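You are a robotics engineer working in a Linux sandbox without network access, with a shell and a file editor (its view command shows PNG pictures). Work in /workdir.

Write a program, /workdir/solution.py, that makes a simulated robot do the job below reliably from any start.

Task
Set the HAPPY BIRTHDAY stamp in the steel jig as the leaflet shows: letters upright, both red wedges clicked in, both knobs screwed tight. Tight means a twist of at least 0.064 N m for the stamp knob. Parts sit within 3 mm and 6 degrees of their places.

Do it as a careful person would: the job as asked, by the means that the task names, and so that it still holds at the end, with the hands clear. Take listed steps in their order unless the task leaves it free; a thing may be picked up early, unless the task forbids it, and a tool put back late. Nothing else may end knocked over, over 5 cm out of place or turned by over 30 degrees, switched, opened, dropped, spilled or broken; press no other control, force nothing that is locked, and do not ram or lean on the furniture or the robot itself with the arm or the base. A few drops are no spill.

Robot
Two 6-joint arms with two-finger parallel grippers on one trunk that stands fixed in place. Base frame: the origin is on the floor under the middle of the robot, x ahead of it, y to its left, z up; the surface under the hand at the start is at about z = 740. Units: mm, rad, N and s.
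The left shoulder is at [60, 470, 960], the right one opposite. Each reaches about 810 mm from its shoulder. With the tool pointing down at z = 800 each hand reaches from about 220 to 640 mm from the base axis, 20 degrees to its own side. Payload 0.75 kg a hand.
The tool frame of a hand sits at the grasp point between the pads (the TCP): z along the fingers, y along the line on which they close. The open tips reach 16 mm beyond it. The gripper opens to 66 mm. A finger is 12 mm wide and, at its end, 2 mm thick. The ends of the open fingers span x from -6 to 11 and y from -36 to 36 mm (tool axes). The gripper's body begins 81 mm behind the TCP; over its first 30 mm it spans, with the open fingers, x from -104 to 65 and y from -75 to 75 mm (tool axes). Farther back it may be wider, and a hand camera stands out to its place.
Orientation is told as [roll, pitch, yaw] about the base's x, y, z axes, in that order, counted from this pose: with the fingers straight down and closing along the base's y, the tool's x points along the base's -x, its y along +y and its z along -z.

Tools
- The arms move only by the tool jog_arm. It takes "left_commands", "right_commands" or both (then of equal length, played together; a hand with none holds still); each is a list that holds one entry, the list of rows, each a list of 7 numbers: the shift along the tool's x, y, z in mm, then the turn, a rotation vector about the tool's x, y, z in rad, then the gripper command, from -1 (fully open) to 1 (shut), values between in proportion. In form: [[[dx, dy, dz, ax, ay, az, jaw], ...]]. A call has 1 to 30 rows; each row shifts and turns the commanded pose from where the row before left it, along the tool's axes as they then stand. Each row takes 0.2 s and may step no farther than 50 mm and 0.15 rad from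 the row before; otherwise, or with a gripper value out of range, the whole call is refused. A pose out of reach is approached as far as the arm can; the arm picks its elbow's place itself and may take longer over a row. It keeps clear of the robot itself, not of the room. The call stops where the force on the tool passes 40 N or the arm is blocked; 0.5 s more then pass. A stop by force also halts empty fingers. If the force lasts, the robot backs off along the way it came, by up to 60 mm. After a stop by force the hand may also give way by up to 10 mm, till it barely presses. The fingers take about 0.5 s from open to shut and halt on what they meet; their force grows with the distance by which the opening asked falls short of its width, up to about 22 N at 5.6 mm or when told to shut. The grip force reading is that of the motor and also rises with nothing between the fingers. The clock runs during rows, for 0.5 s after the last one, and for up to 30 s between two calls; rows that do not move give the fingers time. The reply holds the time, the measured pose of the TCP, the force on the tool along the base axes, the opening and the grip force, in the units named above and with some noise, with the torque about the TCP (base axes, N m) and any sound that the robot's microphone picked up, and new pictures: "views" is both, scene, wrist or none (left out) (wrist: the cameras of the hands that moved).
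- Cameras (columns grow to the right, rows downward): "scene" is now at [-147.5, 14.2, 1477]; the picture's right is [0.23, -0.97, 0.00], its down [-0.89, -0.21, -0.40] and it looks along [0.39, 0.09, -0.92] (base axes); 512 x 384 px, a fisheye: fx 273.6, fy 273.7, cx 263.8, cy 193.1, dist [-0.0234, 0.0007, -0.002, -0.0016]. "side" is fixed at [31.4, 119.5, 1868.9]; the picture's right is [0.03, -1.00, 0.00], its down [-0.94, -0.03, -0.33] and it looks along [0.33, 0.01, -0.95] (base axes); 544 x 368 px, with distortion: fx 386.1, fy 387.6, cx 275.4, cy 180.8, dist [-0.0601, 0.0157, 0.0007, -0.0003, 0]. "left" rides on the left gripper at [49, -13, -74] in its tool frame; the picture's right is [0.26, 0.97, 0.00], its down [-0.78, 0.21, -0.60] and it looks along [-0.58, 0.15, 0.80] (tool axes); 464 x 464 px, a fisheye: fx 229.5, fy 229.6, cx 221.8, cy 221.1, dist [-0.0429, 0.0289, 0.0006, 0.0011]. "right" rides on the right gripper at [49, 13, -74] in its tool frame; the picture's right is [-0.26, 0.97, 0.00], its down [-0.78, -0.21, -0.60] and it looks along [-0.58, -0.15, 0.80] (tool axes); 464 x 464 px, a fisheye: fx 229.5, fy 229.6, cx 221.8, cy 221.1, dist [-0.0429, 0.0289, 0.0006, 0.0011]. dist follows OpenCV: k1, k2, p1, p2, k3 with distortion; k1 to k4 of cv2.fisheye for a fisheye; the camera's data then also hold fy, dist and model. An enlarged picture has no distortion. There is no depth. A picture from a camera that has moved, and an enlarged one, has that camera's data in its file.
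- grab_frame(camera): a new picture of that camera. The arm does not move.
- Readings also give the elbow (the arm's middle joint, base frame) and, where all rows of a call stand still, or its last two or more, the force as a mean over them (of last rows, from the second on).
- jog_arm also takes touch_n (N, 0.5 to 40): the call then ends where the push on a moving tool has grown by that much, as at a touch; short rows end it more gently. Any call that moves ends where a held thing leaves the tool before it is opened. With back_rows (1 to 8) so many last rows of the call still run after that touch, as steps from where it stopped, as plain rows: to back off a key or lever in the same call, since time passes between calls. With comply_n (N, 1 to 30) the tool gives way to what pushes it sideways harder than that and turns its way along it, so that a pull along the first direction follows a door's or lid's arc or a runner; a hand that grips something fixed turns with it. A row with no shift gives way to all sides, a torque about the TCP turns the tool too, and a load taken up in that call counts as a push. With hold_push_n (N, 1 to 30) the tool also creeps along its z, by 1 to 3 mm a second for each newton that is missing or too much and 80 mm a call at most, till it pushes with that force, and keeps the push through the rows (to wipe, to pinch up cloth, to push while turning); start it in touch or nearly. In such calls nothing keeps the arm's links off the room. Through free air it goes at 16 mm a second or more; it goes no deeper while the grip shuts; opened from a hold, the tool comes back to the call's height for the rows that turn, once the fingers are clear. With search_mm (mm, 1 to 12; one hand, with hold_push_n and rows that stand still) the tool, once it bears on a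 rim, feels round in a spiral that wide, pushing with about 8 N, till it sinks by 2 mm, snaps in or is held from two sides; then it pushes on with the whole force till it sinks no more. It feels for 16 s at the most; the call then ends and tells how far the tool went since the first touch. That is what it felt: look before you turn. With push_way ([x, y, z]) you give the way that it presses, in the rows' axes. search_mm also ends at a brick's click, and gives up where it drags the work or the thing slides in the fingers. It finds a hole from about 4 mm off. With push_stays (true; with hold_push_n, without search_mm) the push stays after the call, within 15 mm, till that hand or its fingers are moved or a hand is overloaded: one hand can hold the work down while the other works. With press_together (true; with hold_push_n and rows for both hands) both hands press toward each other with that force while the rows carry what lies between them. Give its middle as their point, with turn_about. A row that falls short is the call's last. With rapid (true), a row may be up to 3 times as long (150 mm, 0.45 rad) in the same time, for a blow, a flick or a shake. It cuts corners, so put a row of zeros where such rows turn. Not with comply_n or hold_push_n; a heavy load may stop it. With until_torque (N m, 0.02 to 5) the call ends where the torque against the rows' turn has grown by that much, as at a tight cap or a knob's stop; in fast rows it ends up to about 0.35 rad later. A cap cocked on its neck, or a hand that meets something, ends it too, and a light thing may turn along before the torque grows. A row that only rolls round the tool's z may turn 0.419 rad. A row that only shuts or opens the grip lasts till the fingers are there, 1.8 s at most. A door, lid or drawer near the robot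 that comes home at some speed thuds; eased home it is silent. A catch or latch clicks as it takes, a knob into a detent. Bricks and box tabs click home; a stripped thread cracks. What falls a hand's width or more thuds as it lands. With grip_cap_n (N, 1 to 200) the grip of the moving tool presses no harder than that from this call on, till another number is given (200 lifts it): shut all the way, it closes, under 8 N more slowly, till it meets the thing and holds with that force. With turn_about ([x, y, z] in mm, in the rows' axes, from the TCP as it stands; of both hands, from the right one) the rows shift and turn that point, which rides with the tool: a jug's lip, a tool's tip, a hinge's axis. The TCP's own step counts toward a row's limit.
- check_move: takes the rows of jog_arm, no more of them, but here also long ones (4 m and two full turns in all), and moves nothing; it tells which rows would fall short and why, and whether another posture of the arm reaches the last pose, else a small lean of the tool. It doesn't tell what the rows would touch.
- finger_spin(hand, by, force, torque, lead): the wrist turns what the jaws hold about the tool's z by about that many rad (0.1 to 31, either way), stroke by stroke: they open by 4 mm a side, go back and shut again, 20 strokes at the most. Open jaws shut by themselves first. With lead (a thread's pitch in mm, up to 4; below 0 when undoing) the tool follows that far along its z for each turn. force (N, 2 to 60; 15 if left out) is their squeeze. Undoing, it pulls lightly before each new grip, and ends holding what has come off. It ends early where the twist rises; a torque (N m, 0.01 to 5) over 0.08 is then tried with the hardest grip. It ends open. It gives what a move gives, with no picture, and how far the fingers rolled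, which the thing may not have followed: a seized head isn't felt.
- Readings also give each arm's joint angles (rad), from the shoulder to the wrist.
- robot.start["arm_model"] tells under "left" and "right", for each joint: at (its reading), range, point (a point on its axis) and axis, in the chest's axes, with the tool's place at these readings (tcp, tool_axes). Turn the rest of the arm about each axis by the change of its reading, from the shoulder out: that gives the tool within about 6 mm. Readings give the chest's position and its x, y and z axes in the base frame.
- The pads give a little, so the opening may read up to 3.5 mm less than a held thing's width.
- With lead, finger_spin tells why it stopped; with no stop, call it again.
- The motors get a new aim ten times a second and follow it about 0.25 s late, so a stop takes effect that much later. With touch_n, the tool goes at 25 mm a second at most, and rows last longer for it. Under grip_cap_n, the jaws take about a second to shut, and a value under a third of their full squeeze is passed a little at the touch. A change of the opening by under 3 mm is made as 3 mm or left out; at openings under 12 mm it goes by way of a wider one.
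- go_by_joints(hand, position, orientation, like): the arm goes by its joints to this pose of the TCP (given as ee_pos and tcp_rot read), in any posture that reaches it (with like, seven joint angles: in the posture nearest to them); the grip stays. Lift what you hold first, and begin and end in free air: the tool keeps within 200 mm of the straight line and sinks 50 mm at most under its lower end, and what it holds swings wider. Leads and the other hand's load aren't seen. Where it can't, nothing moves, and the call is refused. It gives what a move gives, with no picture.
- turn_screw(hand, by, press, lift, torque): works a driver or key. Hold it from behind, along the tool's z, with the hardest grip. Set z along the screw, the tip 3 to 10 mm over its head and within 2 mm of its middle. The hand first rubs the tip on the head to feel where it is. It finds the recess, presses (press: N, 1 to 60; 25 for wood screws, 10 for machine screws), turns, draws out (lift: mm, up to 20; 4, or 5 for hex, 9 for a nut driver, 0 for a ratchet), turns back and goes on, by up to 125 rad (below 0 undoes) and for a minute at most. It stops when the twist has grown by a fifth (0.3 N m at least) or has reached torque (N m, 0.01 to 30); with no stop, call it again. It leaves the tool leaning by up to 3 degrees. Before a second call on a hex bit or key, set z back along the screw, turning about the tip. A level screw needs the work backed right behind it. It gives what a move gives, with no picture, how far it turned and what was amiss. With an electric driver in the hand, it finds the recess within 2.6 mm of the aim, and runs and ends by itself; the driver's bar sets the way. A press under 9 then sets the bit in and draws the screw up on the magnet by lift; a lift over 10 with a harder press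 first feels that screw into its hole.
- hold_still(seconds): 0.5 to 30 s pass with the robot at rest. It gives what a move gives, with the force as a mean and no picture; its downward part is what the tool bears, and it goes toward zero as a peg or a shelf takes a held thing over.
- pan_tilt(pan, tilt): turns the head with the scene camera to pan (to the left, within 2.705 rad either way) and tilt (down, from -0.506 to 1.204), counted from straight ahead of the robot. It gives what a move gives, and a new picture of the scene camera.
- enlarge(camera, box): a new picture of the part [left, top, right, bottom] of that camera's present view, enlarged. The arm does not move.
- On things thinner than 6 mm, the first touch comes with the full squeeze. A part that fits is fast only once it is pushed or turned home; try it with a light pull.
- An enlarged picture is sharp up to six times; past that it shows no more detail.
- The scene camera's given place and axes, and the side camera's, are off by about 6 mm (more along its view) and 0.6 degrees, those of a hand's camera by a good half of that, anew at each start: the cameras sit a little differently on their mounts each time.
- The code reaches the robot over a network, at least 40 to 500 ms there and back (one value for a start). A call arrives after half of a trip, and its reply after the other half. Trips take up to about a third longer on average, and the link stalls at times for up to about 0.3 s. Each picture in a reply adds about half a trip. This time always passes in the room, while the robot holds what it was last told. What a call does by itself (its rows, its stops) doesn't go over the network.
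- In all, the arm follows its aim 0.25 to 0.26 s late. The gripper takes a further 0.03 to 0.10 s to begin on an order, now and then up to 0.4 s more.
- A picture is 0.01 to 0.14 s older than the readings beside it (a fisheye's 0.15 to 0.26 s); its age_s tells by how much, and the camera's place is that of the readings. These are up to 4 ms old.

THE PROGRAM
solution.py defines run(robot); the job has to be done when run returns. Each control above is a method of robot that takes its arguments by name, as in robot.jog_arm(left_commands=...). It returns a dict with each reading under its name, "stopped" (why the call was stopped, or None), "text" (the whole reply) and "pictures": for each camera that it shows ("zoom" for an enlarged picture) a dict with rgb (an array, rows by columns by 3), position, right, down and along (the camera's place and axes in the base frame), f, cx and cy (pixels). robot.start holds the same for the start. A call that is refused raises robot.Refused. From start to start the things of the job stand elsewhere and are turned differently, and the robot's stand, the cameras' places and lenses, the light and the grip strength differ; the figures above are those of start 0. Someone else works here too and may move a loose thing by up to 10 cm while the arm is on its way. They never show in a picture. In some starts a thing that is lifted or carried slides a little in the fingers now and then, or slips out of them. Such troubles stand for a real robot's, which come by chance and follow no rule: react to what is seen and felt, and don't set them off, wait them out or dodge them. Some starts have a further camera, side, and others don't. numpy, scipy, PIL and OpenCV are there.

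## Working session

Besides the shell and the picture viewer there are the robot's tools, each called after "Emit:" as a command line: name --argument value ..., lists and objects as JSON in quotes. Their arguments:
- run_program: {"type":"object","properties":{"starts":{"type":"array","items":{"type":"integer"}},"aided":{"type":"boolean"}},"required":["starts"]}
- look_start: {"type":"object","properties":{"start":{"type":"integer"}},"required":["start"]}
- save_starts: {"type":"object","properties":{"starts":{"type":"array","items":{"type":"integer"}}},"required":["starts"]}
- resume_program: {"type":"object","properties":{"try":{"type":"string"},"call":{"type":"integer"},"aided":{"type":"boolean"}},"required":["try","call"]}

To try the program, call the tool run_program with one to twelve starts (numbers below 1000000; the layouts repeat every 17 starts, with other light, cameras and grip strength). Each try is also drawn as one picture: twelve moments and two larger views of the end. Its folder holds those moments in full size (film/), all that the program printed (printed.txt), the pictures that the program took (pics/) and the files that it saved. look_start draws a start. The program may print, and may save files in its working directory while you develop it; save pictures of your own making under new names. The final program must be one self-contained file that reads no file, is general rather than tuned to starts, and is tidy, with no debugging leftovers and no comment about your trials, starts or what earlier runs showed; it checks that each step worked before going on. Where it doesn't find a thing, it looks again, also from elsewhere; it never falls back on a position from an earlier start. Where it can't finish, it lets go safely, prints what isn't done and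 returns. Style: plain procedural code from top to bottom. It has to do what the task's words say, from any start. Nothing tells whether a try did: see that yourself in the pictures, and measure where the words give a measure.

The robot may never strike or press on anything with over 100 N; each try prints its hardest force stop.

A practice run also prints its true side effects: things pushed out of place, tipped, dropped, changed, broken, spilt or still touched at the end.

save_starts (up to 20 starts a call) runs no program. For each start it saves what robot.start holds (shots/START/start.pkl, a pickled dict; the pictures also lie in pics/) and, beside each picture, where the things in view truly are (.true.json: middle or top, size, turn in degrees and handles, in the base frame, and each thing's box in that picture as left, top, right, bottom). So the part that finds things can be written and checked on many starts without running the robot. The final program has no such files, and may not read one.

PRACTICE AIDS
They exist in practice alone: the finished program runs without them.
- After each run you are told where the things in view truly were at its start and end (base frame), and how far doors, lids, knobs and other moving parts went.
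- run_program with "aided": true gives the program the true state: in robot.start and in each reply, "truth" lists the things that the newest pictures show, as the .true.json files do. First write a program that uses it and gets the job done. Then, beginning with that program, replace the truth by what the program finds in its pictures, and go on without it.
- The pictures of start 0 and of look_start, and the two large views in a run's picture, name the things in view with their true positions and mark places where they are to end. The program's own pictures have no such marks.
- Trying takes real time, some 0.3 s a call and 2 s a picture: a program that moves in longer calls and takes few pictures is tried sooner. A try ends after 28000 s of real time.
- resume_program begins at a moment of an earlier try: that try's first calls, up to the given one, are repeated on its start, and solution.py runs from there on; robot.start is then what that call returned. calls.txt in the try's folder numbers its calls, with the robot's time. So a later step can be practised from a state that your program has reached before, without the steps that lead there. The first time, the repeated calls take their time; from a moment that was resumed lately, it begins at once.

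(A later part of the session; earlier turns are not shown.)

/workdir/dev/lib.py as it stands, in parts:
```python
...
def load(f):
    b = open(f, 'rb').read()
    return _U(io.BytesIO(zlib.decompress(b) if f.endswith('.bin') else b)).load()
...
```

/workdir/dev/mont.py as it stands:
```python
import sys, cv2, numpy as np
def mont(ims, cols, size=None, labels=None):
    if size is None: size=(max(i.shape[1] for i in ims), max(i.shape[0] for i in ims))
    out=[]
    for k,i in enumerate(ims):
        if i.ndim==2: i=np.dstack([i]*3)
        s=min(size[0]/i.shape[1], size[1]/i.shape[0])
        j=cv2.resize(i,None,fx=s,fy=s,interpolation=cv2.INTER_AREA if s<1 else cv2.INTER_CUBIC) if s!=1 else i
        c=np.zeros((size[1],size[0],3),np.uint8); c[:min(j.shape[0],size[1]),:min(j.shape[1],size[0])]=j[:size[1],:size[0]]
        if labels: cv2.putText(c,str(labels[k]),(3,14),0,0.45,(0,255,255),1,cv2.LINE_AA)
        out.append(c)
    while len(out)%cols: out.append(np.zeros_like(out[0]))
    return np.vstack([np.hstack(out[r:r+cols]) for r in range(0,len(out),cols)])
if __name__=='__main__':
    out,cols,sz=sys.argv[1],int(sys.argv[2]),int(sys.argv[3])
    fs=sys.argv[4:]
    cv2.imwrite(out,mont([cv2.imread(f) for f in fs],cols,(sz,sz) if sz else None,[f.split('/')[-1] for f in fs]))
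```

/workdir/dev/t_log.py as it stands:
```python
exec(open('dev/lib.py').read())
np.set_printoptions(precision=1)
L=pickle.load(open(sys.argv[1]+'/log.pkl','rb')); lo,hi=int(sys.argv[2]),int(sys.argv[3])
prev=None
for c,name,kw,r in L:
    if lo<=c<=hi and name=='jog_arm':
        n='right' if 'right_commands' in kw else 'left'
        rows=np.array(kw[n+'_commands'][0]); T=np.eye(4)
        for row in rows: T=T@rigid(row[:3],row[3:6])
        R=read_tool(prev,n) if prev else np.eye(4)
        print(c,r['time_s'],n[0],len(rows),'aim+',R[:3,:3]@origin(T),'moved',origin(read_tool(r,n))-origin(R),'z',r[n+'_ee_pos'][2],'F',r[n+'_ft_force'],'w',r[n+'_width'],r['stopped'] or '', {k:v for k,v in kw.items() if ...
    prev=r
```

```bash
cd /workdir && grep -n "TROUBLE" -B6 -A2 runs/040_start195/say.txt | cut -c1-190 | tail -60
```

```text
71-[202 509s] STEP 7 set_stamp 21.0 3
72-[202 509s] PLAN stamp P [380. 333.] ('left', 'tilt 20', np.float64(20.0), 4.5, False, array([311., -99.]), 5.8)
73-[202 509s] PLAN stamp P [625. 266.] ('left', 'tilt 20', np.float64(20.0), 4.5, False, array([304., -76.]), 5.9)
74-[205 519s]   fit l stampP share 0.75 [ 1.11  0.25 -0.09] [-0.31  0.31 -1.82] z -0.0 w 66.0
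75-[214 533s]   fit l stampPH share 0.82 [-0.99  0.54 -1.07] [-0.16 -4.52 -0.35] z 31.1 w 18.7
76-[218 549s]   fit l stampPH share 0.93 [-1.93  0.24 -0.59] [-0.61 -7.03 -0.33] z 28.6 w 18.7
77:[218 549s] TROUBLE the stamp has shifted too far in the fingers 
78-[220 553s]     glide 1 miss [-1.78 -2.75  7.69] [-0.99  0.14 -0.13] [-0.4, 0.9, -6.1]
79-[220 553s]   ASIDE stamp
--
300-[717 1637s]   IN FRAME [ 1.11 -0.59  0.21] [-1.09 -0.2   0.24]
301-[717 1637s] STEP 19 set_wedge 21.0
302-[717 1637s] PLAN wedge None [ 235. -454.] ('right', 'tilt 15', np.float64(37.6), 4.5, False, array([327., -66.]), 10.2)
303-[717 1637s] PLAN wedge None [ 559. -221.] ('right', 'tilt 0', np.float64(37.6), 4.5, False, array([308., -65.]), 9.8)
304-[721 1658s]   fit r wedge share 0.04 [ 1.55 -2.31 -0.  ] [0.04 0.   0.58] z 6.6 w 65.8
305-[721 1658s]   fit r wedge share 0.03 [ 1.66 -1.29  0.02] [-0.02  0.   -1.93] z 6.6 w 65.8
306:[721 1658s] TROUBLE the wedge is not as it was seen 
307-[730 1671s] survey {'leaflet': 0, 'jig': 0, 'frame': 0, 'wedge': 2, 'knob': 2} EKL []
308-[730 1671s] PLAN wedge None [ 235. -454.] ('right', 'tilt 15', np.float64(37.6), 4.5, False, array([314., -44.]), 10.2)
--
389-[907 2104s]   height 20.76 turned 10.3 twist 0.07
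390-[914 2124s]   fit r frame share 1.00 [-1.61 -0.2  -0.01] [ 0.01  0.02 -0.19] z 7.9 w 44.4
391-[914 2124s]   fit r knob share 0.93 [-0.28 -0.09 -0.62] [ 0.13 -0.07  0.  ] z 28.1 w 44.4
392-[914 2124s]   IN FRAME [-0.25 -0.04 -0.62] [ 0.13 -0.07  0.  ]
393-[914 2124s]   height 20.14 turned 12.8 twist 0.06
394-[921 2149s]   fit r frame share 0.33 [-0.44  0.    0.9 ] [ 0.08 -0.   -0.83] z 8.8 w 44.4
395:[921 2149s] TROUBLE the frame is not seen in the jig 
396-[925 2156s] STROKE right 30 0.0
397-[927 2159s]   fit r frame share 0.51 [-0.17 -1.07  4.47] [0.26 0.15 0.35] z 12.4 w 66.0
398-[927 2159s]   fit r knob share 0.97 [-3.47  0.9   1.34] [0.25 1.72 0.01] z 35.0 w 66.0
399:[927 2159s] TROUBLE the knob is not seen in its place 
400-[930 2165s] STROKE right 30 0.0
401-[932 2168s]   fit r frame share 0.29 [-0.14  1.   -0.76] [-0.   -0.02 -0.59] z 7.2 w 66.0
402:[932 2168s] TROUBLE the frame is not seen in the jig 
403-[935 2174s] STROKE right 30 0.0
404-[937 2177s]   fit r frame share 0.30 [-0.54  0.    0.2 ] [ 0.05  0.01 -0.62] z 8.1 w 66.0
405:[937 2177s] TROUBLE the frame is not seen in the jig 
406-[940 2183s] STROKE right 30 0.0
407-[942 2186s]   fit r frame share 0.48 [-0.93  0.78  4.81] [0.29 0.03 0.02] z 12.7 w 66.0
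```

```bash
cd /workdir && sed -n 375,440p runs/040_start195/say.txt | cut -c1-150; ls runs/040_start195 | grep -E "^(v|f)09[1-4]"
```

```text
[881 2032s]   IN FRAME [-0.27 -0.05 -0.17] [ 0.13 -0.01 -0.  ]
[881 2032s]   height 21.75 turned 2.5 twist 0.07
[889 2054s]   fit r frame share 0.82 [-1.86 -0.26 -0.11] [0.01 0.   0.  ] z 7.8 w 44.4
[889 2054s]   fit r knob share 0.91 [-0.26 -0.09 -0.37] [ 0.12 -0.05 -0.  ] z 29.2 w 44.4
[889 2054s]   IN FRAME [-0.24 -0.05 -0.37] [ 0.12 -0.05 -0.  ]
[889 2054s]   height 21.38 turned 5.0 twist 0.04
[898 2079s]   fit r frame share 1.00 [-1.48 -0.16  0.08] [ 0.03  0.01 -0.14] z 8.0 w 44.2
[898 2079s]   fit r knob share 0.91 [-0.29 -0.13 -0.46] [ 0.11 -0.06  0.  ] z 29.0 w 44.2
[898 2079s]   IN FRAME [-0.27 -0.08 -0.46] [ 0.11 -0.06  0.  ]
[898 2079s]   height 20.93 turned 7.5 twist 0.05
[901 2091s] REPLY jog_arm {'until_torque': 0.1} stopped in row 27 (right hand): the torque grew by the amount asked; the commanded pose is now the mea
[907 2104s]   fit r frame share 1.00 [-1.57  0.01  0.01] [-0.04  0.16  0.13] z 7.9 w 44.2
[907 2104s]   fit r knob share 0.91 [-0.18 -0.11 -0.17] [ 0.27  0.03 -0.  ] z 28.6 w 44.2
[907 2104s]   IN FRAME [-0.19 -0.   -0.17] [ 0.27  0.03 -0.  ]
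[907 2104s]   height 20.76 turned 10.3 twist 0.07
[914 2124s]   fit r frame share 1.00 [-1.61 -0.2  -0.01] [ 0.01  0.02 -0.19] z 7.9 w 44.4
[914 2124s]   fit r knob share 0.93 [-0.28 -0.09 -0.62] [ 0.13 -0.07  0.  ] z 28.1 w 44.4
[914 2124s]   IN FRAME [-0.25 -0.04 -0.62] [ 0.13 -0.07  0.  ]
[914 2124s]   height 20.14 turned 12.8 twist 0.06
[921 2149s]   fit r frame share 0.33 [-0.44  0.    0.9 ] [ 0.08 -0.   -0.83] z 8.8 w 44.4
[921 2149s] TROUBLE the frame is not seen in the jig 
[925 2156s] STROKE right 30 0.0
[927 2159s]   fit r frame share 0.51 [-0.17 -1.07  4.47] [0.26 0.15 0.35] z 12.4 w 66.0
[927 2159s]   fit r knob share 0.97 [-3.47  0.9   1.34] [0.25 1.72 0.01] z 35.0 w 66.0
[927 2159s] TROUBLE the knob is not seen in its place 
[930 2165s] STROKE right 30 0.0
[932 2168s]   fit r frame share 0.29 [-0.14  1.   -0.76] [-0.   -0.02 -0.59] z 7.2 w 66.0
[932 2168s] TROUBLE the frame is not seen in the jig 
[935 2174s] STROKE right 30 0.0
[937 2177s]   fit r frame share 0.30 [-0.54  0.    0.2 ] [ 0.05  0.01 -0.62] z 8.1 w 66.0
[937 2177s] TROUBLE the frame is not seen in the jig 
[940 2183s] STROKE right 30 0.0
[942 2186s]   fit r frame share 0.48 [-0.93  0.78  4.81] [0.29 0.03 0.02] z 12.7 w 66.0
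[942 2186s]   fit r knob share 0.97 [-1.67  0.86  1.1 ] [0.13 1.68 0.01] z 35.1 w 66.0
[942 2186s]   IN FRAME [-2.35  0.91  1.11] [0.13 1.68 0.  ]
[942 2186s]   height 21.87 turned 0.0 twist 0.00
[946 2193s]     settle 4 [ 0.65 -0.25 -0.74] [-0.09 -0.17 -0.1 ]
[952 2213s]   fit r frame share 0.98 [-1.75  0.16 -0.02] [-0.04  0.08  0.01] z 7.9 w 44.2
[952 2213s]   fit r knob share 0.97 [-0.22 -0.13 -2.51] [ 0.2   0.02 -0.  ] z 27.2 w 44.2
[952 2213s]   IN FRAME [-0.22 -0.05 -2.51] [ 0.2   0.02 -0.  ]
[952 2213s]   height 19.37 turned 2.5 twist 0.05
[959 2236s]   fit r frame share 1.00 [-1.45  0.65 -0.11] [-0.02  0.07  0.05] z 7.8 w 44.4
[959 2236s]   fit r knob share 0.89 [-0.24 -0.11 -0.35] [0.23 0.01 0.  ] z 26.8 w 44.4
[959 2236s]   IN FRAME [-0.24 -0.02 -0.35] [0.23 0.01 0.  ]
[959 2236s]   height 19.02 turned 5.0 twist 0.08
[966 2256s]   fit r frame share 1.00 [-1.77 -0.26  0.02] [0.01 0.04 0.03] z 7.9 w 44.2
[966 2256s]   fit r knob share 0.91 [-0.22 -0.11 -0.42] [ 0.14 -0.06  0.  ] z 26.5 w 44.2
[966 2256s]   IN FRAME [-0.2  -0.05 -0.42] [ 0.14 -0.06  0.  ]
[966 2256s]   height 18.60 turned 7.5 twist 0.05
[969 2262s] REPLY jog_arm {'until_torque': 0.1} stopped in row 3 (right hand): the torque grew by the amount asked; the commanded pose is now the meas
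[974 2270s]   fit r frame share 1.00 [-1.68 -0.16  0.27] [-0.02  0.04  0.09] z 8.2 w 44.4
[974 2270s]   fit r knob share 0.91 [-0.25 -0.13 -0.11] [ 0.22 -0.07 -0.01] z 26.6 w 44.4
[974 2270s]   IN FRAME [-0.22 -0.04 -0.11] [ 0.22 -0.07 -0.  ]
[974 2270s]   height 18.49 turned 8.0 twist 0.09
[981 2292s]   fit r frame share 0.98 [-1.7  -0.01 -0.02] [-0.03  0.09  0.11] z 7.9 w 44.4
[981 2292s]   fit r knob share 0.88 [-0.2  -0.11 -0.29] [ 0.22 -0.03 -0.  ] z 26.1 w 44.4
[981 2292s]   IN FRAME [-0.18 -0.02 -0.29] [ 0.22 -0.03 -0.  ]
[981 2292s]   height 18.19 turned 10.5 twist 0.03
[989 2318s]   fit r frame share 1.00 [-2.02  0.41  0.14] [ 0.03 -0.01 -0.04] z 8.1 w 44.2
[989 2318s]   fit r knob share 0.87 [-0.31 -0.1  -0.62] [ 0.09 -0.09  0.  ] z 25.7 w 44.2
[989 2318s]   IN FRAME [-0.27 -0.07 -0.62] [ 0.09 -0.09  0.  ]
[989 2318s]   height 17.57 turned 13.0 twist -0.00
[992 2331s] REPLY jog_arm {'until_torque': 0.1} stopped in row 27 (right hand): the torque grew by the amount asked; the commanded pose is now the mea
[998 2345s]   fit r frame share 0.96 [-1.88 -0.38  0.03] [ 0.02 -0.01 -0.  ] z 8.0 w 44.2
[998 2345s]   fit r knob share 0.90 [-0.27 -0.08 -0.36] [ 0.07 -0.09  0.  ] z 25.2 w 44.2
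[998 2345s]   IN FRAME [-0.23 -0.05 -0.36] [ 0.07 -0.09  0.  ]
f0914_224.pkl
f0914_225.pkl
f0921_226.pkl
f0927_227.pkl
f0927_228.pkl
f0932_229.pkl
f0937_230.pkl
f0942_231.pkl
f0942_232.pkl
v0914_224_frame.jpg
v0914_225_knob.jpg
v0921_226_frame.jpg
v0927_227_frame.jpg
v0927_228_knob.jpg
v0932_229_frame.jpg
v0937_230_frame.jpg
v0942_231_frame.jpg
v0942_232_knob.jpg
```

```bash
cd /workdir && cat src/p3_fit.py; sed -n 60,149p src/p1_geometry.py | head -100
```

```text
# ---------------------------------------------------------------- fitting a shape to a picture's edges

def hidden_by(faces, eye, points, margin):
    """Which points lie behind a convex solid, grown by a margin, as seen from the eye."""
    near = faces[:, :3] @ eye + faces[:, 3] - margin
    far = points @ faces[:, :3].T + faces[:, 3] - margin
    crossing = near / (near - far + 1e-12)
    enter = np.where((near > 0) & (far <= 0), crossing, 0).max(1)
    leave = np.where((near <= 0) & (far > 0), crossing, 1).min(1)
    return (enter < leave) & ~((near > 0) & (far > 0)).any(1)


def edges_in_view(view, shape, pose, screens):
    """Which of a shape's edge points a view shows. Screens are the (faces, pose, margin) of other solids."""
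    eye = carry(inv(pose), origin(view.pose))
    first, second = (((eye - shape.points) * normal).sum(1) > 0 for normal in (shape.first, shape.second))
    shown = (first != second) | (first & second & shape.sharp)
    shown = np.flatnonzero(shown & in_picture(view, project(view, carry(pose, shape.points)), 5))
    for faces, place, margin in [(faces, pose, -0.15) for faces in shape.faces] + screens:
        eye, points = carry(inv(place), origin(view.pose)), carry(inv(place) @ pose, shape.points[shown])
        shown = shown[~hidden_by(faces, eye, points, margin)]
    return shown


def edges_across(view, pixels, normals, reach):
    """The picture's edges along each normal: their offsets in pixels, and how clear each is, from 0 to 1."""
    steps = np.arange(-reach - 4, reach + 5)
    along = normals[:, ::-1] * (1, -1)
    grid = (pixels[:, None, None] + steps[:, None, None] * normals[:, None, None]
            + np.arange(-3, 4)[:, None] * along[:, None, None])
    strip = sample(view.rgb, grid.reshape(len(pixels), -1, 2)).reshape(len(pixels), len(steps), -1, 3)
    strip = strip.mean(2, dtype=np.float32)
    level = ndimage.uniform_filter1d(strip, 7, axis=1) + 10
    slope = ndimage.gaussian_filter1d(strip, 1.0, axis=1, order=1)
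    grey = level / level.sum(2, keepdims=True) * slope.sum(2, keepdims=True)
    size = norm(grey, axis=2) + 2.5 * norm(slope - grey, axis=2)
    before, after = np.roll(size, 1, 1), np.roll(size, -1, 1)
    crisp = size - (np.roll(size, 3, 1) + np.roll(size, -3, 1)) / 2
    contrast = np.maximum(crisp - 1.5 * np.median(size), 0) / level.mean(2)
    clear = np.where((size > before) & (size >= after), contrast / (contrast + 0.04), 0)
    offsets = steps + np.clip(0.5 * (before - after) / (before - 2 * size + after - 1e-9), -0.5, 0.5)
    return offsets[:, 4:-4], clear[:, 4:-4]


GUESSES = np.vstack([np.zeros(6), np.random.default_rng(0).normal(size=(2500, 6))])


def fit(views, shape, pose, spread, axes=None, screens=()):
    """Fit a shape's pose to the edges in some views.

    Spread is how far the given pose may be off: three shifts and three turns in degrees, in the base's axes or in
    those of the pose `axes`. Returns the pose and the share of its edges that were found.
    """
    pivot = rigid(carry(pose, shape.middle))
    if axes is not None:
        pivot[:3, :3] = axes[:3, :3]
    local = inv(pivot) @ pose
    spread = np.asarray(spread, float) * np.repeat([1, DEG], 3)

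    def posed(x):
        return pivot @ rigid((x * spread)[..., :3], (x * spread)[..., 3:]) @ local

    def edges_near(x, reach):
        """The edges near the outline at x, and how far each unit of x moves the outline across them."""
        poses, outlines = posed(x + np.vstack([np.zeros(6), 0.01 * np.eye(6)])), []
        for view in views:
            shown = edges_in_view(view, shape, poses[0], list(screens))
            shown = shown[::1 + len(shown) // 500]
            if len(shown):
                pixels = project(view, carry(poses, shape.points[shown]))
                ahead = project(view, carry(poses[0], shape.points[shown] + 0.01 * shape.ways[shown]))
                normals = unit(ahead - pixels[0])[:, ::-1] * (1, -1)
                outlines.append((view, pixels[0], normals, 100 * ((pixels[1:] - pixels[0]) * normals).sum(2).T))
        if sum(len(outline[1]) for outline in outlines) < 12:
            return None
        slopes = np.vstack([outline[3] for outline in outlines])
        scale = np.sqrt((slopes ** 2).sum(1).mean())
        reach = int(np.clip(reach * scale, 5, 90))
        offsets, clear = map(np.vstack, zip(*(edges_across(*outline[:3], reach) for outline in outlines)))
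        return slopes, scale, reach, offsets, clear

    x = np.zeros(6)
    for width in (1.0, 0.35, 0.12):
        found = edges_near(x, 3 * width)
        if found is None:
            return pose, 0.0
        slopes, scale, reach, offsets, clear = found
        if width * scale < 1:
            break
        blur = max(0.8, 0.2 * width * scale)
        score = np.minimum(ndimage.gaussian_filter1d(clear, blur, axis=1, mode='constant') * blur * 2.5, 1)
        columns = np.clip(np.rint(width * GUESSES @ slopes.T).astype(int) + reach, 0, 2 * reach)
        total = score[np.arange(len(score)), columns].mean(1) - 0.004 * ((x + width * GUESSES) ** 2).sum(1)
        x = x + width * GUESSES[total.argmax()]
    for blurs in ((3, 2, 2, 1.5), (1.5, 1, 1, 1)):
        slopes, _, _, offsets, clear = edges_near(x, 0) or found
        step, rows = np.zeros(6), np.arange(len(slopes))
        for blur in blurs:
            weights = clear * np.exp(-0.5 * ((offsets - (slopes @ step)[:, None]) / blur) ** 2)
            best = weights.argmax(1)
            weighted = slopes.T * weights[rows, best]
            step = np.linalg.solve(weighted @ slopes + np.eye(6), weighted @ offsets[rows, best] - x)
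        x = x + step
    return posed(x), (weights[rows, best] > 0.15).mean()
def heading(pose):
    return np.arctan2(pose[1, 0], pose[0, 0])


def carry(pose, points):
    """Points given in a pose's own axes, in the axes that the pose is given in."""
    points = np.asarray(points, float)
    moved = points @ np.swapaxes(pose[..., :3, :3], -1, -2)
    return moved + (origin(pose) if points.ndim == 1 else origin(pose)[..., None, :])


def unit(vectors):
    return vectors / (norm(vectors, axis=-1, keepdims=True) + 1e-12)


def view_of(picture):
    """A picture of the robot's with its camera's nominal pose."""
    u, _, vt = np.linalg.svd(np.array([picture['right'], picture['down'], picture['along']], float).T)
    pose = rigid(picture['position'])
    pose[:3, :3] = u @ vt
    return Record(rgb=np.asarray(picture['rgb']), pose=pose,
                  focal=np.array([picture['f'], picture.get('fy', picture['f'])], float),
                  centre=np.array([picture['cx'], picture['cy']], float),
                  fisheye=picture['dist'] if picture.get('model') == 'fisheye' else None)


def project(view, points):
    local = (np.asarray(points, float) - origin(view.pose)) @ view.pose[:3, :3]
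    if view.fisheye is None:
        return local[..., :2] / np.maximum(local[..., 2:], 1e-3) * view.focal + view.centre
    angle = np.arctan2(norm(local[..., :2], axis=-1, keepdims=True), local[..., 2:])
    radius = angle * np.polyval([*view.fisheye[::-1], 1], angle ** 2)
    return unit(local[..., :2]) * radius * view.focal + view.centre


def rays(view, pixels):
    """The directions in which a view without distortion sees these pixels."""
    flat = (np.asarray(pixels, float) - view.centre) / view.focal
    return np.concatenate([flat, np.ones_like(flat[..., :1])], -1) @ view.pose[:3, :3].T


def on_level(view, pixels, height):
    way = rays(view, pixels)
    return origin(view.pose) + way * (height - view.pose[2, 3]) / way[..., 2:]


def in_picture(view, pixels, border):
    size = np.array(view.rgb.shape[1::-1])
    return ((pixels >= border) & (pixels <= size - 1 - border)).all(-1)


def sample(image, pixels):
    pixels = pixels.astype(np.float32)
    return cv2.remap(image, pixels[..., 0], pixels[..., 1], cv2.INTER_LINEAR, borderMode=cv2.BORDER_REPLICATE)


# ---------------------------------------------------------------- the arms' kinematics

UPPER_ARM, FOREARM, HAND = np.array([59.55, 0, 300]), 300.0, 199.8
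SIDES = {'left': 1, 'right': -1}
DOWN = np.diag([-1.0, 1, -1, 1])


def links(arm, joints):
    """The poses of upper arm, forearm and tool at these joint angles."""
    q = np.moveaxis(np.asarray(joints, float), -1, 0)
    upper = rigid(arm.shoulder, np.multiply.outer(q[0], Z)) @ about(Y, q[1])
    fore = upper @ rigid(UPPER_ARM, np.multiply.outer(q[2], Y))
    wrist = fore @ rigid(FOREARM * Z, np.multiply.outer(q[3], Z)) @ about(Y, q[4])
    return upper, fore, wrist @ rigid(HAND * Z, np.multiply.outer(q[5], Z))


def tool_at(arm, joints):
    return links(arm, joints)[2]


def joints_for(arm, tool, nearest=False):
    """The joint angles, elbow up and wrist bent down, for poses of the tool; out of reach, nan or else the nearest."""
    wrist = origin(tool) - HAND * tool[..., :3, 2] - arm.shoulder
    upper, lean = norm(UPPER_ARM), np.arctan2(UPPER_ARM[0], UPPER_ARM[2])
    cosine = ((wrist ** 2).sum(-1) - upper ** 2 - FOREARM ** 2) / (2 * upper * FOREARM)
    bend = np.arccos(np.clip(cosine, -1, 1))
    waist = np.arctan2(wrist[..., 1], wrist[..., 0])
    slope = np.arctan2(norm(wrist[..., :2], axis=-1), wrist[..., 2])
    shoulder = slope - np.arctan2(FOREARM * np.sin(bend), upper + FOREARM * np.cos(bend)) - lean
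    rest = about(Y, -shoulder - bend - lean) @ about(Z, -waist) @ tool
    joints = np.stack([waist, shoulder, bend + lean, np.arctan2(rest[..., 1, 2], rest[..., 0, 2]),
                       np.arccos(np.clip(rest[..., 2, 2], -1, 1)),
                       np.arctan2(rest[..., 2, 1], -rest[..., 2, 0])], -1)
    return joints if nearest else np.where((np.abs(cosine) <= 1)[..., None], joints, np.nan)
```

```bash
cd /workdir && R=runs/040_start195; python3 dev/mont.py /tmp/m.png 3 520 $R/v0914_224_frame.jpg $R/v0921_226_frame.jpg $R/v0927_227_frame.jpg $R/v0932_229_frame.jpg $R/v0942_231_frame.jpg $R/v0952_233_frame.jpg
```

```text
(no output)
```

View /tmp/m.png

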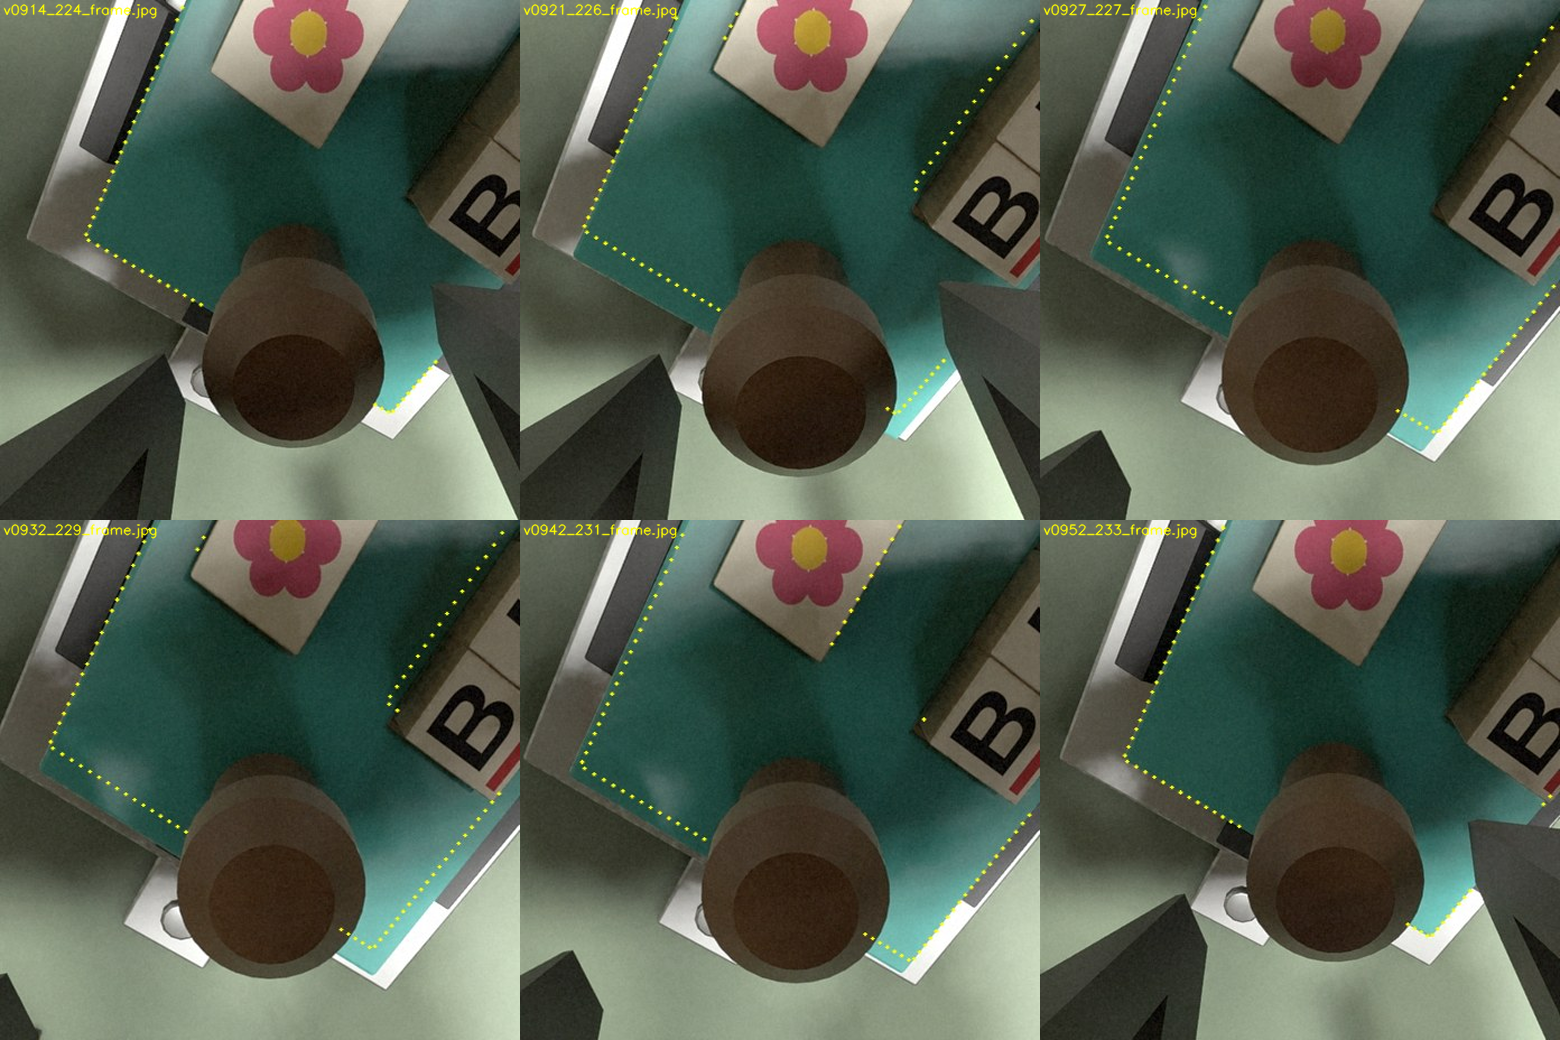

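```bash
cd /workdir && python3 dev/t_log.py runs/040_start195 900 953 | cut -c1-170; python3 - <<'EOF'
exec(open('dev/lib.py').read())
L=pickle.load(open('runs/040_start195/log.pkl','rb'))
for c,name,kw,r in L:
    if 908<=c<=951 and name=='jog_arm':
        print(c,r['right_ee_pos'],r['right_tcp_rot'],r['right_moment'],r.get('heard'), r['right_grasp_force'])
EOF
```

```text
900 2083.1 r 4 aim+ [0. 0. 0.] moved [ 0.  -0.1 -0.3] z 817.2 F [5.2, 7.0, 0.0] w 26.4  
901 2090.7 r 27 aim+ [ 4.3 -5.2 -7. ] moved [ 5.5 -3.2  2. ] z 819.2 F [-16.0, -16.4, -2.7] w 26.4 stopped in row 27 (right hand): the torque grew by the amount asked; th
902 2092.5 r 5 aim+ [-0.3  0.2  5.7] moved [-0.8 -1.  -2.8] z 816.4 F [16.0, 19.1, 0.1] w 26.4  
903 2094.1 r 4 aim+ [ 0.2  0.2 -3.8] moved [0.1 0.  0. ] z 816.4 F [-2.0, -3.4, -1.5] w 26.4  
904 2095.9 r 4 aim+ [0. 0. 0.] moved [0.  0.1 0.2] z 816.6 F [-0.4, 0.6, -0.7] w 44.2  
905 2102.7 r 30 aim+ [-4.6  5.9 10.9] moved [-5.5  4.5 -1.7] z 814.9 F [12.4, 12.9, -3.4] w 44.2  
906 2103.7 r 1 aim+ [0. 0. 0.] moved [0.  0.1 0.3] z 815.2 F [11.4, 11.6, -4.0] w 44.2  
908 2105.7 r 3 aim+ [ -2.5  -6.3 -21.7] moved [ 0.4 -2.9  1.6] z 816.8 F [-15.4, -17.5, 0.3] w 44.2  
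909 2107.4 r 4 aim+ [0. 0. 0.] moved [0.4 0.6 0. ] z 816.8 F [-14.7, -16.2, 0.6] w 26.4  
910 2113.7 r 27 aim+ [ 7.8 -1.4 15.5] moved [ 4.2 -1.2  2.2] z 819.0 F [-11.3, -12.9, -4.1] w 26.4  {'until_torque': 0.1}
911 2115.3 r 4 aim+ [-1.1  1.2 -1. ] moved [-0.1 -0.1 -0.9] z 818.1 F [-10.6, -12.1, -3.2] w 26.4  
912 2117.6 r 4 aim+ [0. 0. 0.] moved [-0.4  0.1 -0.3] z 817.8 F [9.7, 9.9, 1.3] w 44.4  
913 2124.1 r 28 aim+ [-4.6  4.9  8. ] moved [-4.7  2.1 -2. ] z 815.8 F [17.9, 20.6, -3.2] w 44.4  
915 2126.0 r 3 aim+ [ -1.2  -5.5 -22.6] moved [ 0.4  0.6 -1.2] z 814.6 F [-16.3, -17.4, 0.3] w 44.4  
916 2127.8 r 4 aim+ [0. 0. 0.] moved [ 0.2  0.1 -0.1] z 814.5 F [-0.2, 0.1, 4.7] w 26.4  
917 2138.5 r 27 aim+ [ 6.7 -0.3 15.4] moved [ 5.9 -2.2  4.5] z 819.0 F [-12.2, -13.3, -4.0] w 26.4  {'until_torque': 0.1}
918 2140.1 r 4 aim+ [ 0.6  1.4 -0.4] moved [2.5 2.2 8.2] z 827.2 F [-16.8, -18.7, -3.6] w 26.4  
919 2142.5 r 4 aim+ [0. 0. 0.] moved [0.3 0.5 2. ] z 829.2 F [1.6, 3.8, 1.1] w 44.4  
920 2148.9 r 28 aim+ [-4.8  3.4  7.4] moved [ -6.5  -0.7 -10.2] z 819.0 F [-4.6, -4.9, -3.4] w 44.4  
922 2150.8 r 3 aim+ [ 0.6 -2.  -7.8] moved [0.6 1.1 2.7] z 821.7 F [-10.0, -10.4, -1.6] w 44.4  
923 2152.4 r 4 aim+ [0. 0. 0.] moved [1.3 1.3 7.2] z 828.9 F [-14.8, -17.1, 0.1] w 44.4  
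924 2154.4 r 6 aim+ [ 1.5  1.8 39.2] moved [-1.2 -1.7 14. ] z 842.9 F [-0.2, 0.0, -6.4] w 44.4  
925 2156.4 r 4 aim+ [0. 0. 0.] moved [0.5 0.5 1.9] z 844.8 F [5.8, 6.6, -3.7] w 66.0  
926 2159.1 r 9 aim+ [ -6.1  -7.  -26.9] moved [-3.9 -3.4 -1.3] z 843.5 F [-7.5, -6.9, 1.4] w 66.0  
928 2161.1 r 3 aim+ [ 0.2  0.3 11.1] moved [-1.2 -2.  -5.7] z 837.8 F [14.4, 16.7, -0.9] w 44.0  
929 2162.7 r 4 aim+ [0. 0. 0.] moved [ 0.1 -0.1  0.1] z 837.9 F [12.8, 14.9, -0.5] w 44.0  
930 2164.9 r 4 aim+ [0. 0. 0.] moved [-0.4 -0.2 -0.2] z 837.7 F [8.3, 9.1, 1.1] w 66.0  
931 2167.8 r 9 aim+ [ 1.3  2.6 -2.7] moved [ 5.1  4.6 15.7] z 853.4 F [-7.0, -8.5, 1.7] w 66.0  
933 2169.7 r 3 aim+ [ 3.2  1.1 18.1] moved [0.8 0.5 0.8] z 854.2 F [15.0, 15.0, 0.2] w 44.0  
934 2171.4 r 4 aim+ [0. 0. 0.] moved [-0.1  0.   0. ] z 854.2 F [13.1, 14.6, 0.7] w 44.0  
935 2174.4 r 4 aim+ [0. 0. 0.] moved [-0.3  0.3  0.1] z 854.3 F [0.7, 1.3, 0.4] w 66.0  
936 2177.2 r 9 aim+ [ -5.5  -2.9 -22.3] moved [-1.8 -2.1 -9.1] z 845.2 F [-16.8, -17.7, -0.8] w 66.0  
938 2179.1 r 3 aim+ [ 3.1  0.3 13.1] moved [0.5 0.3 2.3] z 847.5 F [-9.3, -9.5, -3.5] w 44.0  
939 2180.7 r 4 aim+ [0. 0. 0.] moved [0.2 0.1 0.5] z 848.0 F [-7.0, -8.3, -3.1] w 44.0  
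940 2183.1 r 4 aim+ [0. 0. 0.] moved [-0.5  0.1 -1.5] z 846.5 F [2.0, 1.5, 0.4] w 66.0  
941 2186.0 r 9 aim+ [ -3.5  -1.6 -14.5] moved [-2.  -1.4 -1.6] z 844.9 F [-16.2, -18.1, -0.2] w 66.0  
943 2188.5 r 5 aim+ [  1.5   1.2 -22.7] moved [  1.4   2.5 -19.5] z 825.4 F [2.6, 3.3, 3.4] w 44.0  
944 2189.8 r 3 aim+ [-1.4 -0.2 -3.2] moved [-1.6 -1.8 -7.8] z 817.6 F [6.2, 6.6, 3.3] w 44.0  
945 2191.2 r 3 aim+ [0.8 2.4 7.6] moved [1.7 2.5 8.6] z 826.2 F [-15.9, -16.8, -0.6] w 44.0  
946 2192.6 r 3 aim+ [ 1.5  2.5 18.5] moved [-1.8 -1.  -3.2] z 823.0 F [11.7, 14.5, -2.6] w 44.0  
947 2194.4 r 4 aim+ [0. 0. 0.] moved [0.  0.5 0.4] z 823.4 F [3.2, 4.4, -0.3] w 26.4  
948 2203.4 r 27 aim+ [ 4.4 -5.2 -7.1] moved [ 4.7 -3.7 -6.1] z 817.3 F [13.5, 14.0, 0.1] w 26.4  {'until_torque': 0.1}
949 2205.0 r 4 aim+ [-1.5 -0.3 -9.1] moved [ 0.3 -0.4  0.3] z 817.6 F [-1.5, -2.2, -0.3] w 26.4  
950 2206.8 r 4 aim+ [0. 0. 0.] moved [0.1 0.1 0.4] z 818.0 F [-3.5, -4.3, -2.1] w 44.2  
951 2213.2 r 28 aim+ [-2.9  5.1 16.2] moved [-4.   3.4  7.2] z 825.2 F [-2.2, -2.3, -3.8] w 44.2  
953 2215.4 r 4 aim+ [ -5.6  -5.3 -35.7] moved [ -1.7  -0.9 -12.7] z 812.5 F [3.6, 2.9, 3.8] w 44.2  
908 [449.9, -38.4, 816.8] [0.017, 0.012, 2.419] [0.28, -0.21, -0.01] None 0.1
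909 [450.3, -37.8, 816.8] [0.019, 0.012, 2.419] [0.35, -0.12, -0.05] None 33.3
910 [454.5, -39.0, 819.0] [-0.019, 0.002, -0.078] [0.45, -0.25, 0.06] None 32.4
911 [454.4, -39.1, 818.1] [-0.019, 0.002, -0.078] [0.54, -0.2, 0.04] None 32.9
912 [454.0, -39.0, 817.8] [-0.019, 0.004, -0.078] [-0.33, 0.18, -0.05] None 0.0
913 [449.3, -36.9, 815.8] [0.012, 0.007, 2.415] [-0.2, 0.31, -0.05] None 0.1
915 [449.7, -36.3, 814.6] [0.016, 0.007, 2.412] [0.32, -0.18, 0.02] None 0.1
916 [449.9, -36.2, 814.5] [0.021, 0.007, 2.411] [-0.16, -0.09, -0.04] None 33.3
917 [455.8, -38.4, 819.0] [-0.018, 0.009, -0.086] [0.51, -0.21, 0.05] None 33.0
918 [458.3, -36.2, 827.2] [-0.014, 0.002, -0.086] [0.48, -0.35, -0.03] None 32.8
919 [458.6, -35.7, 829.2] [-0.012, 0.003, -0.087] [-0.15, 0.01, -0.01] None 0.0
920 [452.1, -36.4, 819.0] [0.014, 0.011, 2.412] [0.34, -0.16, -0.06] None 0.1
922 [452.7, -35.3, 821.7] [0.009, 0.01, 2.412] [0.24, -0.05, 0.0] None 0.1
923 [454.0, -34.0, 828.9] [0.003, 0.011, 2.412] [0.32, -0.2, 0.01] None 0.0
924 [452.8, -35.7, 842.9] [0.019, 0.012, 2.412] [0.33, -0.2, 0.03] None 0.1
925 [453.3, -35.2, 844.8] [0.016, 0.014, 2.412] [0.11, 0.01, 0.01] None 0.1
926 [449.4, -38.6, 843.5] [0.019, 0.004, 2.416] [0.03, -0.04, -0.03] None 0.1
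928 [448.2, -40.6, 837.8] [0.028, 0.004, 2.415] [-0.21, 0.31, -0.01] None 0.2
929 [448.3, -40.7, 837.9] [0.028, 0.004, 2.415] [-0.22, 0.26, -0.01] None 0.0
930 [447.9, -40.9, 837.7] [0.03, 0.002, 2.415] [-0.33, 0.14, -0.02] None 0.0
931 [453.0, -36.3, 853.4] [0.003, 0.011, 2.415] [0.01, 0.03, 0.06] None 0.0
933 [453.8, -35.8, 854.2] [-0.002, 0.012, 2.416] [-0.17, 0.33, 0.0] None 0.0
934 [453.7, -35.8, 854.2] [-0.002, 0.012, 2.416] [-0.19, 0.29, 0.0] None 0.1
935 [453.4, -35.5, 854.3] [-0.002, 0.009, 2.416] [-0.14, 0.01, 0.0] None 0.1
936 [451.6, -37.6, 845.2] [0.016, 0.009, 2.416] [0.24, -0.23, 0.02] None 0.1
938 [452.1, -37.3, 847.5] [0.014, 0.009, 2.416] [0.31, -0.18, -0.02] None 0.1
939 [452.3, -37.2, 848.0] [0.012, 0.009, 2.416] [0.27, -0.2, -0.01] None 0.0
940 [451.8, -37.1, 846.5] [0.014, 0.007, 2.415] [-0.05, -0.12, -0.01] None 0.0
941 [449.8, -38.5, 844.9] [0.017, 0.014, 2.417] [0.21, -0.29, 0.02] None 0.1
943 [451.2, -36.0, 825.4] [0.005, 0.005, 2.414] [-0.33, 0.16, 0.05] None 0.0
944 [449.6, -37.8, 817.6] [0.012, 0.005, 2.412] [-0.33, 0.18, 0.05] None 0.0
945 [451.3, -35.3, 826.2] [0.009, 0.003, 2.412] [0.19, -0.31, 0.03] None 0.1
946 [449.5, -36.3, 823.0] [0.011, 0.0, 2.415] [-0.12, 0.06, -0.02] None 0.1
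947 [449.5, -35.8, 823.4] [0.009, -0.002, 2.415] [0.12, -0.13, 0.0] None 32.9
948 [454.2, -39.5, 817.3] [-0.009, 0.012, -0.086] [0.31, -0.04, 0.05] None 32.8
949 [454.5, -39.9, 817.6] [-0.006, 0.016, -0.087] [-0.11, -0.19, -0.01] None 33.0
950 [454.6, -39.8, 818.0] [-0.006, 0.016, -0.087] [0.19, -0.11, -0.01] None 0.0
951 [450.6, -36.4, 825.2] [0.007, 0.0, 2.412] [0.22, -0.15, -0.04] None 0.0
```

```bash
cd /workdir && cat > dev/t_lift.py <<'EOF'
exec(open('dev/lib.py').read())
import glob
rows=[]
for d in sorted(glob.glob('runs/03[2-9]*')+glob.glob('runs/04*')):
    try: L=pickle.load(open(d+'/log.pkl','rb'))
    except Exception: continue
    L=[l for l in L if l[1]=='jog_arm']
    res={}
    for i,(c,name,kw,r) in enumerate(L):
        if 'until_torque' in kw:
            n='right' if 'right_commands' in kw else 'left'
            z0=L[i-1][3][n+'_ee_pos'][2]; zs=[]; el=[L[i-1][3][n+'_joint angles'][3]]
            for j in range(i,min(i+6,len(L))):
                if L[j][3][n+'_width']>35: break
                zs.append(L[j][3][n+'_ee_pos'][2]-z0); el.append(L[j][3][n+'_joint angles'][3])
            if zs: res.setdefault((n,round(r[n+'_ee_pos'][1]/100)),[]).append((max(zs),min(el),r['time_s']-L[i-1][3]['time_s']))
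    for k,v in res.items():
        v=np.array(v)
        rows.append((v[:,1].min(),d[5:],int(d.split('start')[1])%17,k,len(v),v[:,0].max(),np.median(v[:,0])))
for r in sorted(rows,key=lambda r:r[0]):
    if r[0]<0.95 or r[5]>4: print('%.2f %s L%d %s n=%d maxrise %.1f med %.1f'%r)
print(len(rows))
a=np.array([(r[0],r[5]) for r in rows])
for lo,hi in((0,.6),(.6,.7),(.7,.8),(.8,1),(1,1.3),(1.3,3)):
    s=a[(a[:,0]>=lo)&(a[:,0]<hi)]
    if len(s): print(lo,hi,len(s),s[:,1].mean().round(1),s[:,1].max().round(1))
EOF
python3 dev/t_lift.py
```

```text
0.47 032_start145 L9 ('left', 1) n=25 maxrise 7.6 med 0.3
0.47 035_start174 L4 ('left', 0) n=25 maxrise 5.5 med 0.7
0.53 040_start194 L7 ('left', 1) n=23 maxrise 3.7 med 0.3
0.54 039_start191 L4 ('left', 0) n=24 maxrise 5.6 med 0.7
0.54 035_start179 L9 ('left', 1) n=23 maxrise 6.8 med 0.4
0.56 035_start177 L7 ('left', 1) n=28 maxrise 3.0 med 0.3
0.56 040_start203 L16 ('left', 0) n=30 maxrise 1.9 med 0.2
0.57 034_start162 L9 ('left', 1) n=22 maxrise 5.0 med 0.6
0.57 039_start186 L16 ('left', 0) n=31 maxrise 3.9 med 0.3
0.57 040_start195 L8 ('right', 0) n=18 maxrise 12.7 med 0.6
0.57 040_start196 L9 ('left', 1) n=25 maxrise 2.8 med 0.3
0.57 034_start160 L7 ('left', 1) n=26 maxrise 5.3 med 0.3
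0.57 035_start169 L16 ('left', 0) n=30 maxrise 3.0 med 0.4
0.58 032_start152 L16 ('left', 0) n=30 maxrise 4.2 med 0.4
0.58 034_start157 L4 ('left', 0) n=23 maxrise 7.0 med 0.5
0.59 032_start147 L11 ('left', 0) n=35 maxrise 3.6 med 0.1
0.59 039_start181 L11 ('left', 0) n=36 maxrise 3.3 med -0.2
0.59 040_start198 L11 ('left', 0) n=34 maxrise 4.7 med 0.1
0.60 034_start164 L11 ('left', 0) n=38 maxrise 3.8 med 0.3
0.62 034_start161 L8 ('right', 0) n=16 maxrise 7.0 med 0.2
0.62 035_start178 L8 ('right', 0) n=18 maxrise 4.2 med 0.1
0.76 034_start165 L12 ('left', 1) n=17 maxrise 4.0 med -0.4
0.76 039_start182 L12 ('left', 1) n=17 maxrise 3.4 med -0.6
0.78 040_start199 L12 ('left', 1) n=17 maxrise 0.6 med -0.6
0.78 032_start148 L12 ('left', 1) n=17 maxrise 1.5 med -0.5
0.83 040_start201 L14 ('left', 1) n=17 maxrise 3.6 med -0.7
0.83 034_start167 L14 ('left', 1) n=17 maxrise 3.3 med -0.3
0.84 039_start184 L14 ('left', 1) n=17 maxrise 3.6 med -0.3
0.84 032_start150 L14 ('left', 1) n=17 maxrise 4.1 med -0.3
0.84 032_start154 L1 ('left', 1) n=17 maxrise 2.3 med -0.5
0.86 040_start204 L0 ('left', 1) n=17 maxrise 2.6 med -0.7
0.86 032_start153 L0 ('left', 1) n=17 maxrise 0.0 med -0.5
0.86 035_start170 L0 ('left', 1) n=17 maxrise 2.9 med -0.1
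0.87 035_start171 L1 ('left', 1) n=17 maxrise 1.9 med -0.4
0.87 039_start187 L0 ('left', 1) n=17 maxrise 0.2 med -0.6
0.87 039_start188 L1 ('left', 1) n=17 maxrise 0.5 med -0.7
0.88 035_start173 L3 ('left', 1) n=17 maxrise 1.0 med -0.5
0.88 039_start190 L3 ('left', 1) n=18 maxrise 2.7 med -0.3
0.88 040_start202 L15 ('left', 1) n=17 maxrise 3.6 med -0.1
0.89 039_start185 L15 ('left', 1) n=17 maxrise 2.9 med -0.4
0.89 032_start156 L3 ('left', 1) n=17 maxrise 0.4 med -0.4
0.90 034_start168 L15 ('left', 1) n=17 maxrise 1.3 med -0.2
0.90 040_start197 L10 ('left', 1) n=17 maxrise 2.5 med -0.5
0.90 032_start146 L10 ('left', 1) n=16 maxrise 2.3 med -0.2
0.90 035_start180 L10 ('left', 1) n=16 maxrise 2.3 med -0.4
0.90 039_start183 L13 ('left', 1) n=17 maxrise 2.4 med -0.1
0.90 039_start192 L5 ('left', 1) n=17 maxrise 4.8 med -0.1
0.90 034_start163 L10 ('left', 1) n=17 maxrise 1.8 med -0.1
0.90 034_start166 L13 ('left', 1) n=17 maxrise 2.0 med -0.3
0.91 035_start175 L5 ('left', 1) n=17 maxrise 1.3 med -0.2
0.91 040_start200 L13 ('left', 1) n=17 maxrise 2.6 med -0.6
0.91 032_start155 L2 ('left', 1) n=17 maxrise 0.8 med -0.3
0.92 034_start159 L6 ('left', 1) n=17 maxrise 1.6 med -0.7
0.92 039_start189 L2 ('left', 1) n=18 maxrise 3.1 med -0.3
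0.92 034_start158 L5 ('left', 1) n=17 maxrise 1.1 med -0.3
0.93 035_start176 L6 ('left', 1) n=17 maxrise 2.3 med 0.1
0.93 035_start172 L2 ('left', 1) n=17 maxrise 0.4 med -0.5
0.93 034_start162 L9 ('right', -1) n=16 maxrise 4.4 med -0.6
0.94 034_start160 L7 ('right', -1) n=17 maxrise 3.8 med -0.4
0.94 040_start194 L7 ('right', -1) n=18 maxrise 0.4 med -0.4
0.94 035_start177 L7 ('right', -1) n=17 maxrise 0.4 med -0.4
0.94 040_start193 L6 ('left', 1) n=17 maxrise 1.4 med 0.0
117
0 0.6 19 4.9 12.7
0.6 0.7 2 5.6 7.0
0.7 0.8 4 2.4 4.0
0.8 1 40 2.1 4.8
1 1.3 46 0.8 3.1
1.3 3 6 0.3 0.6
```

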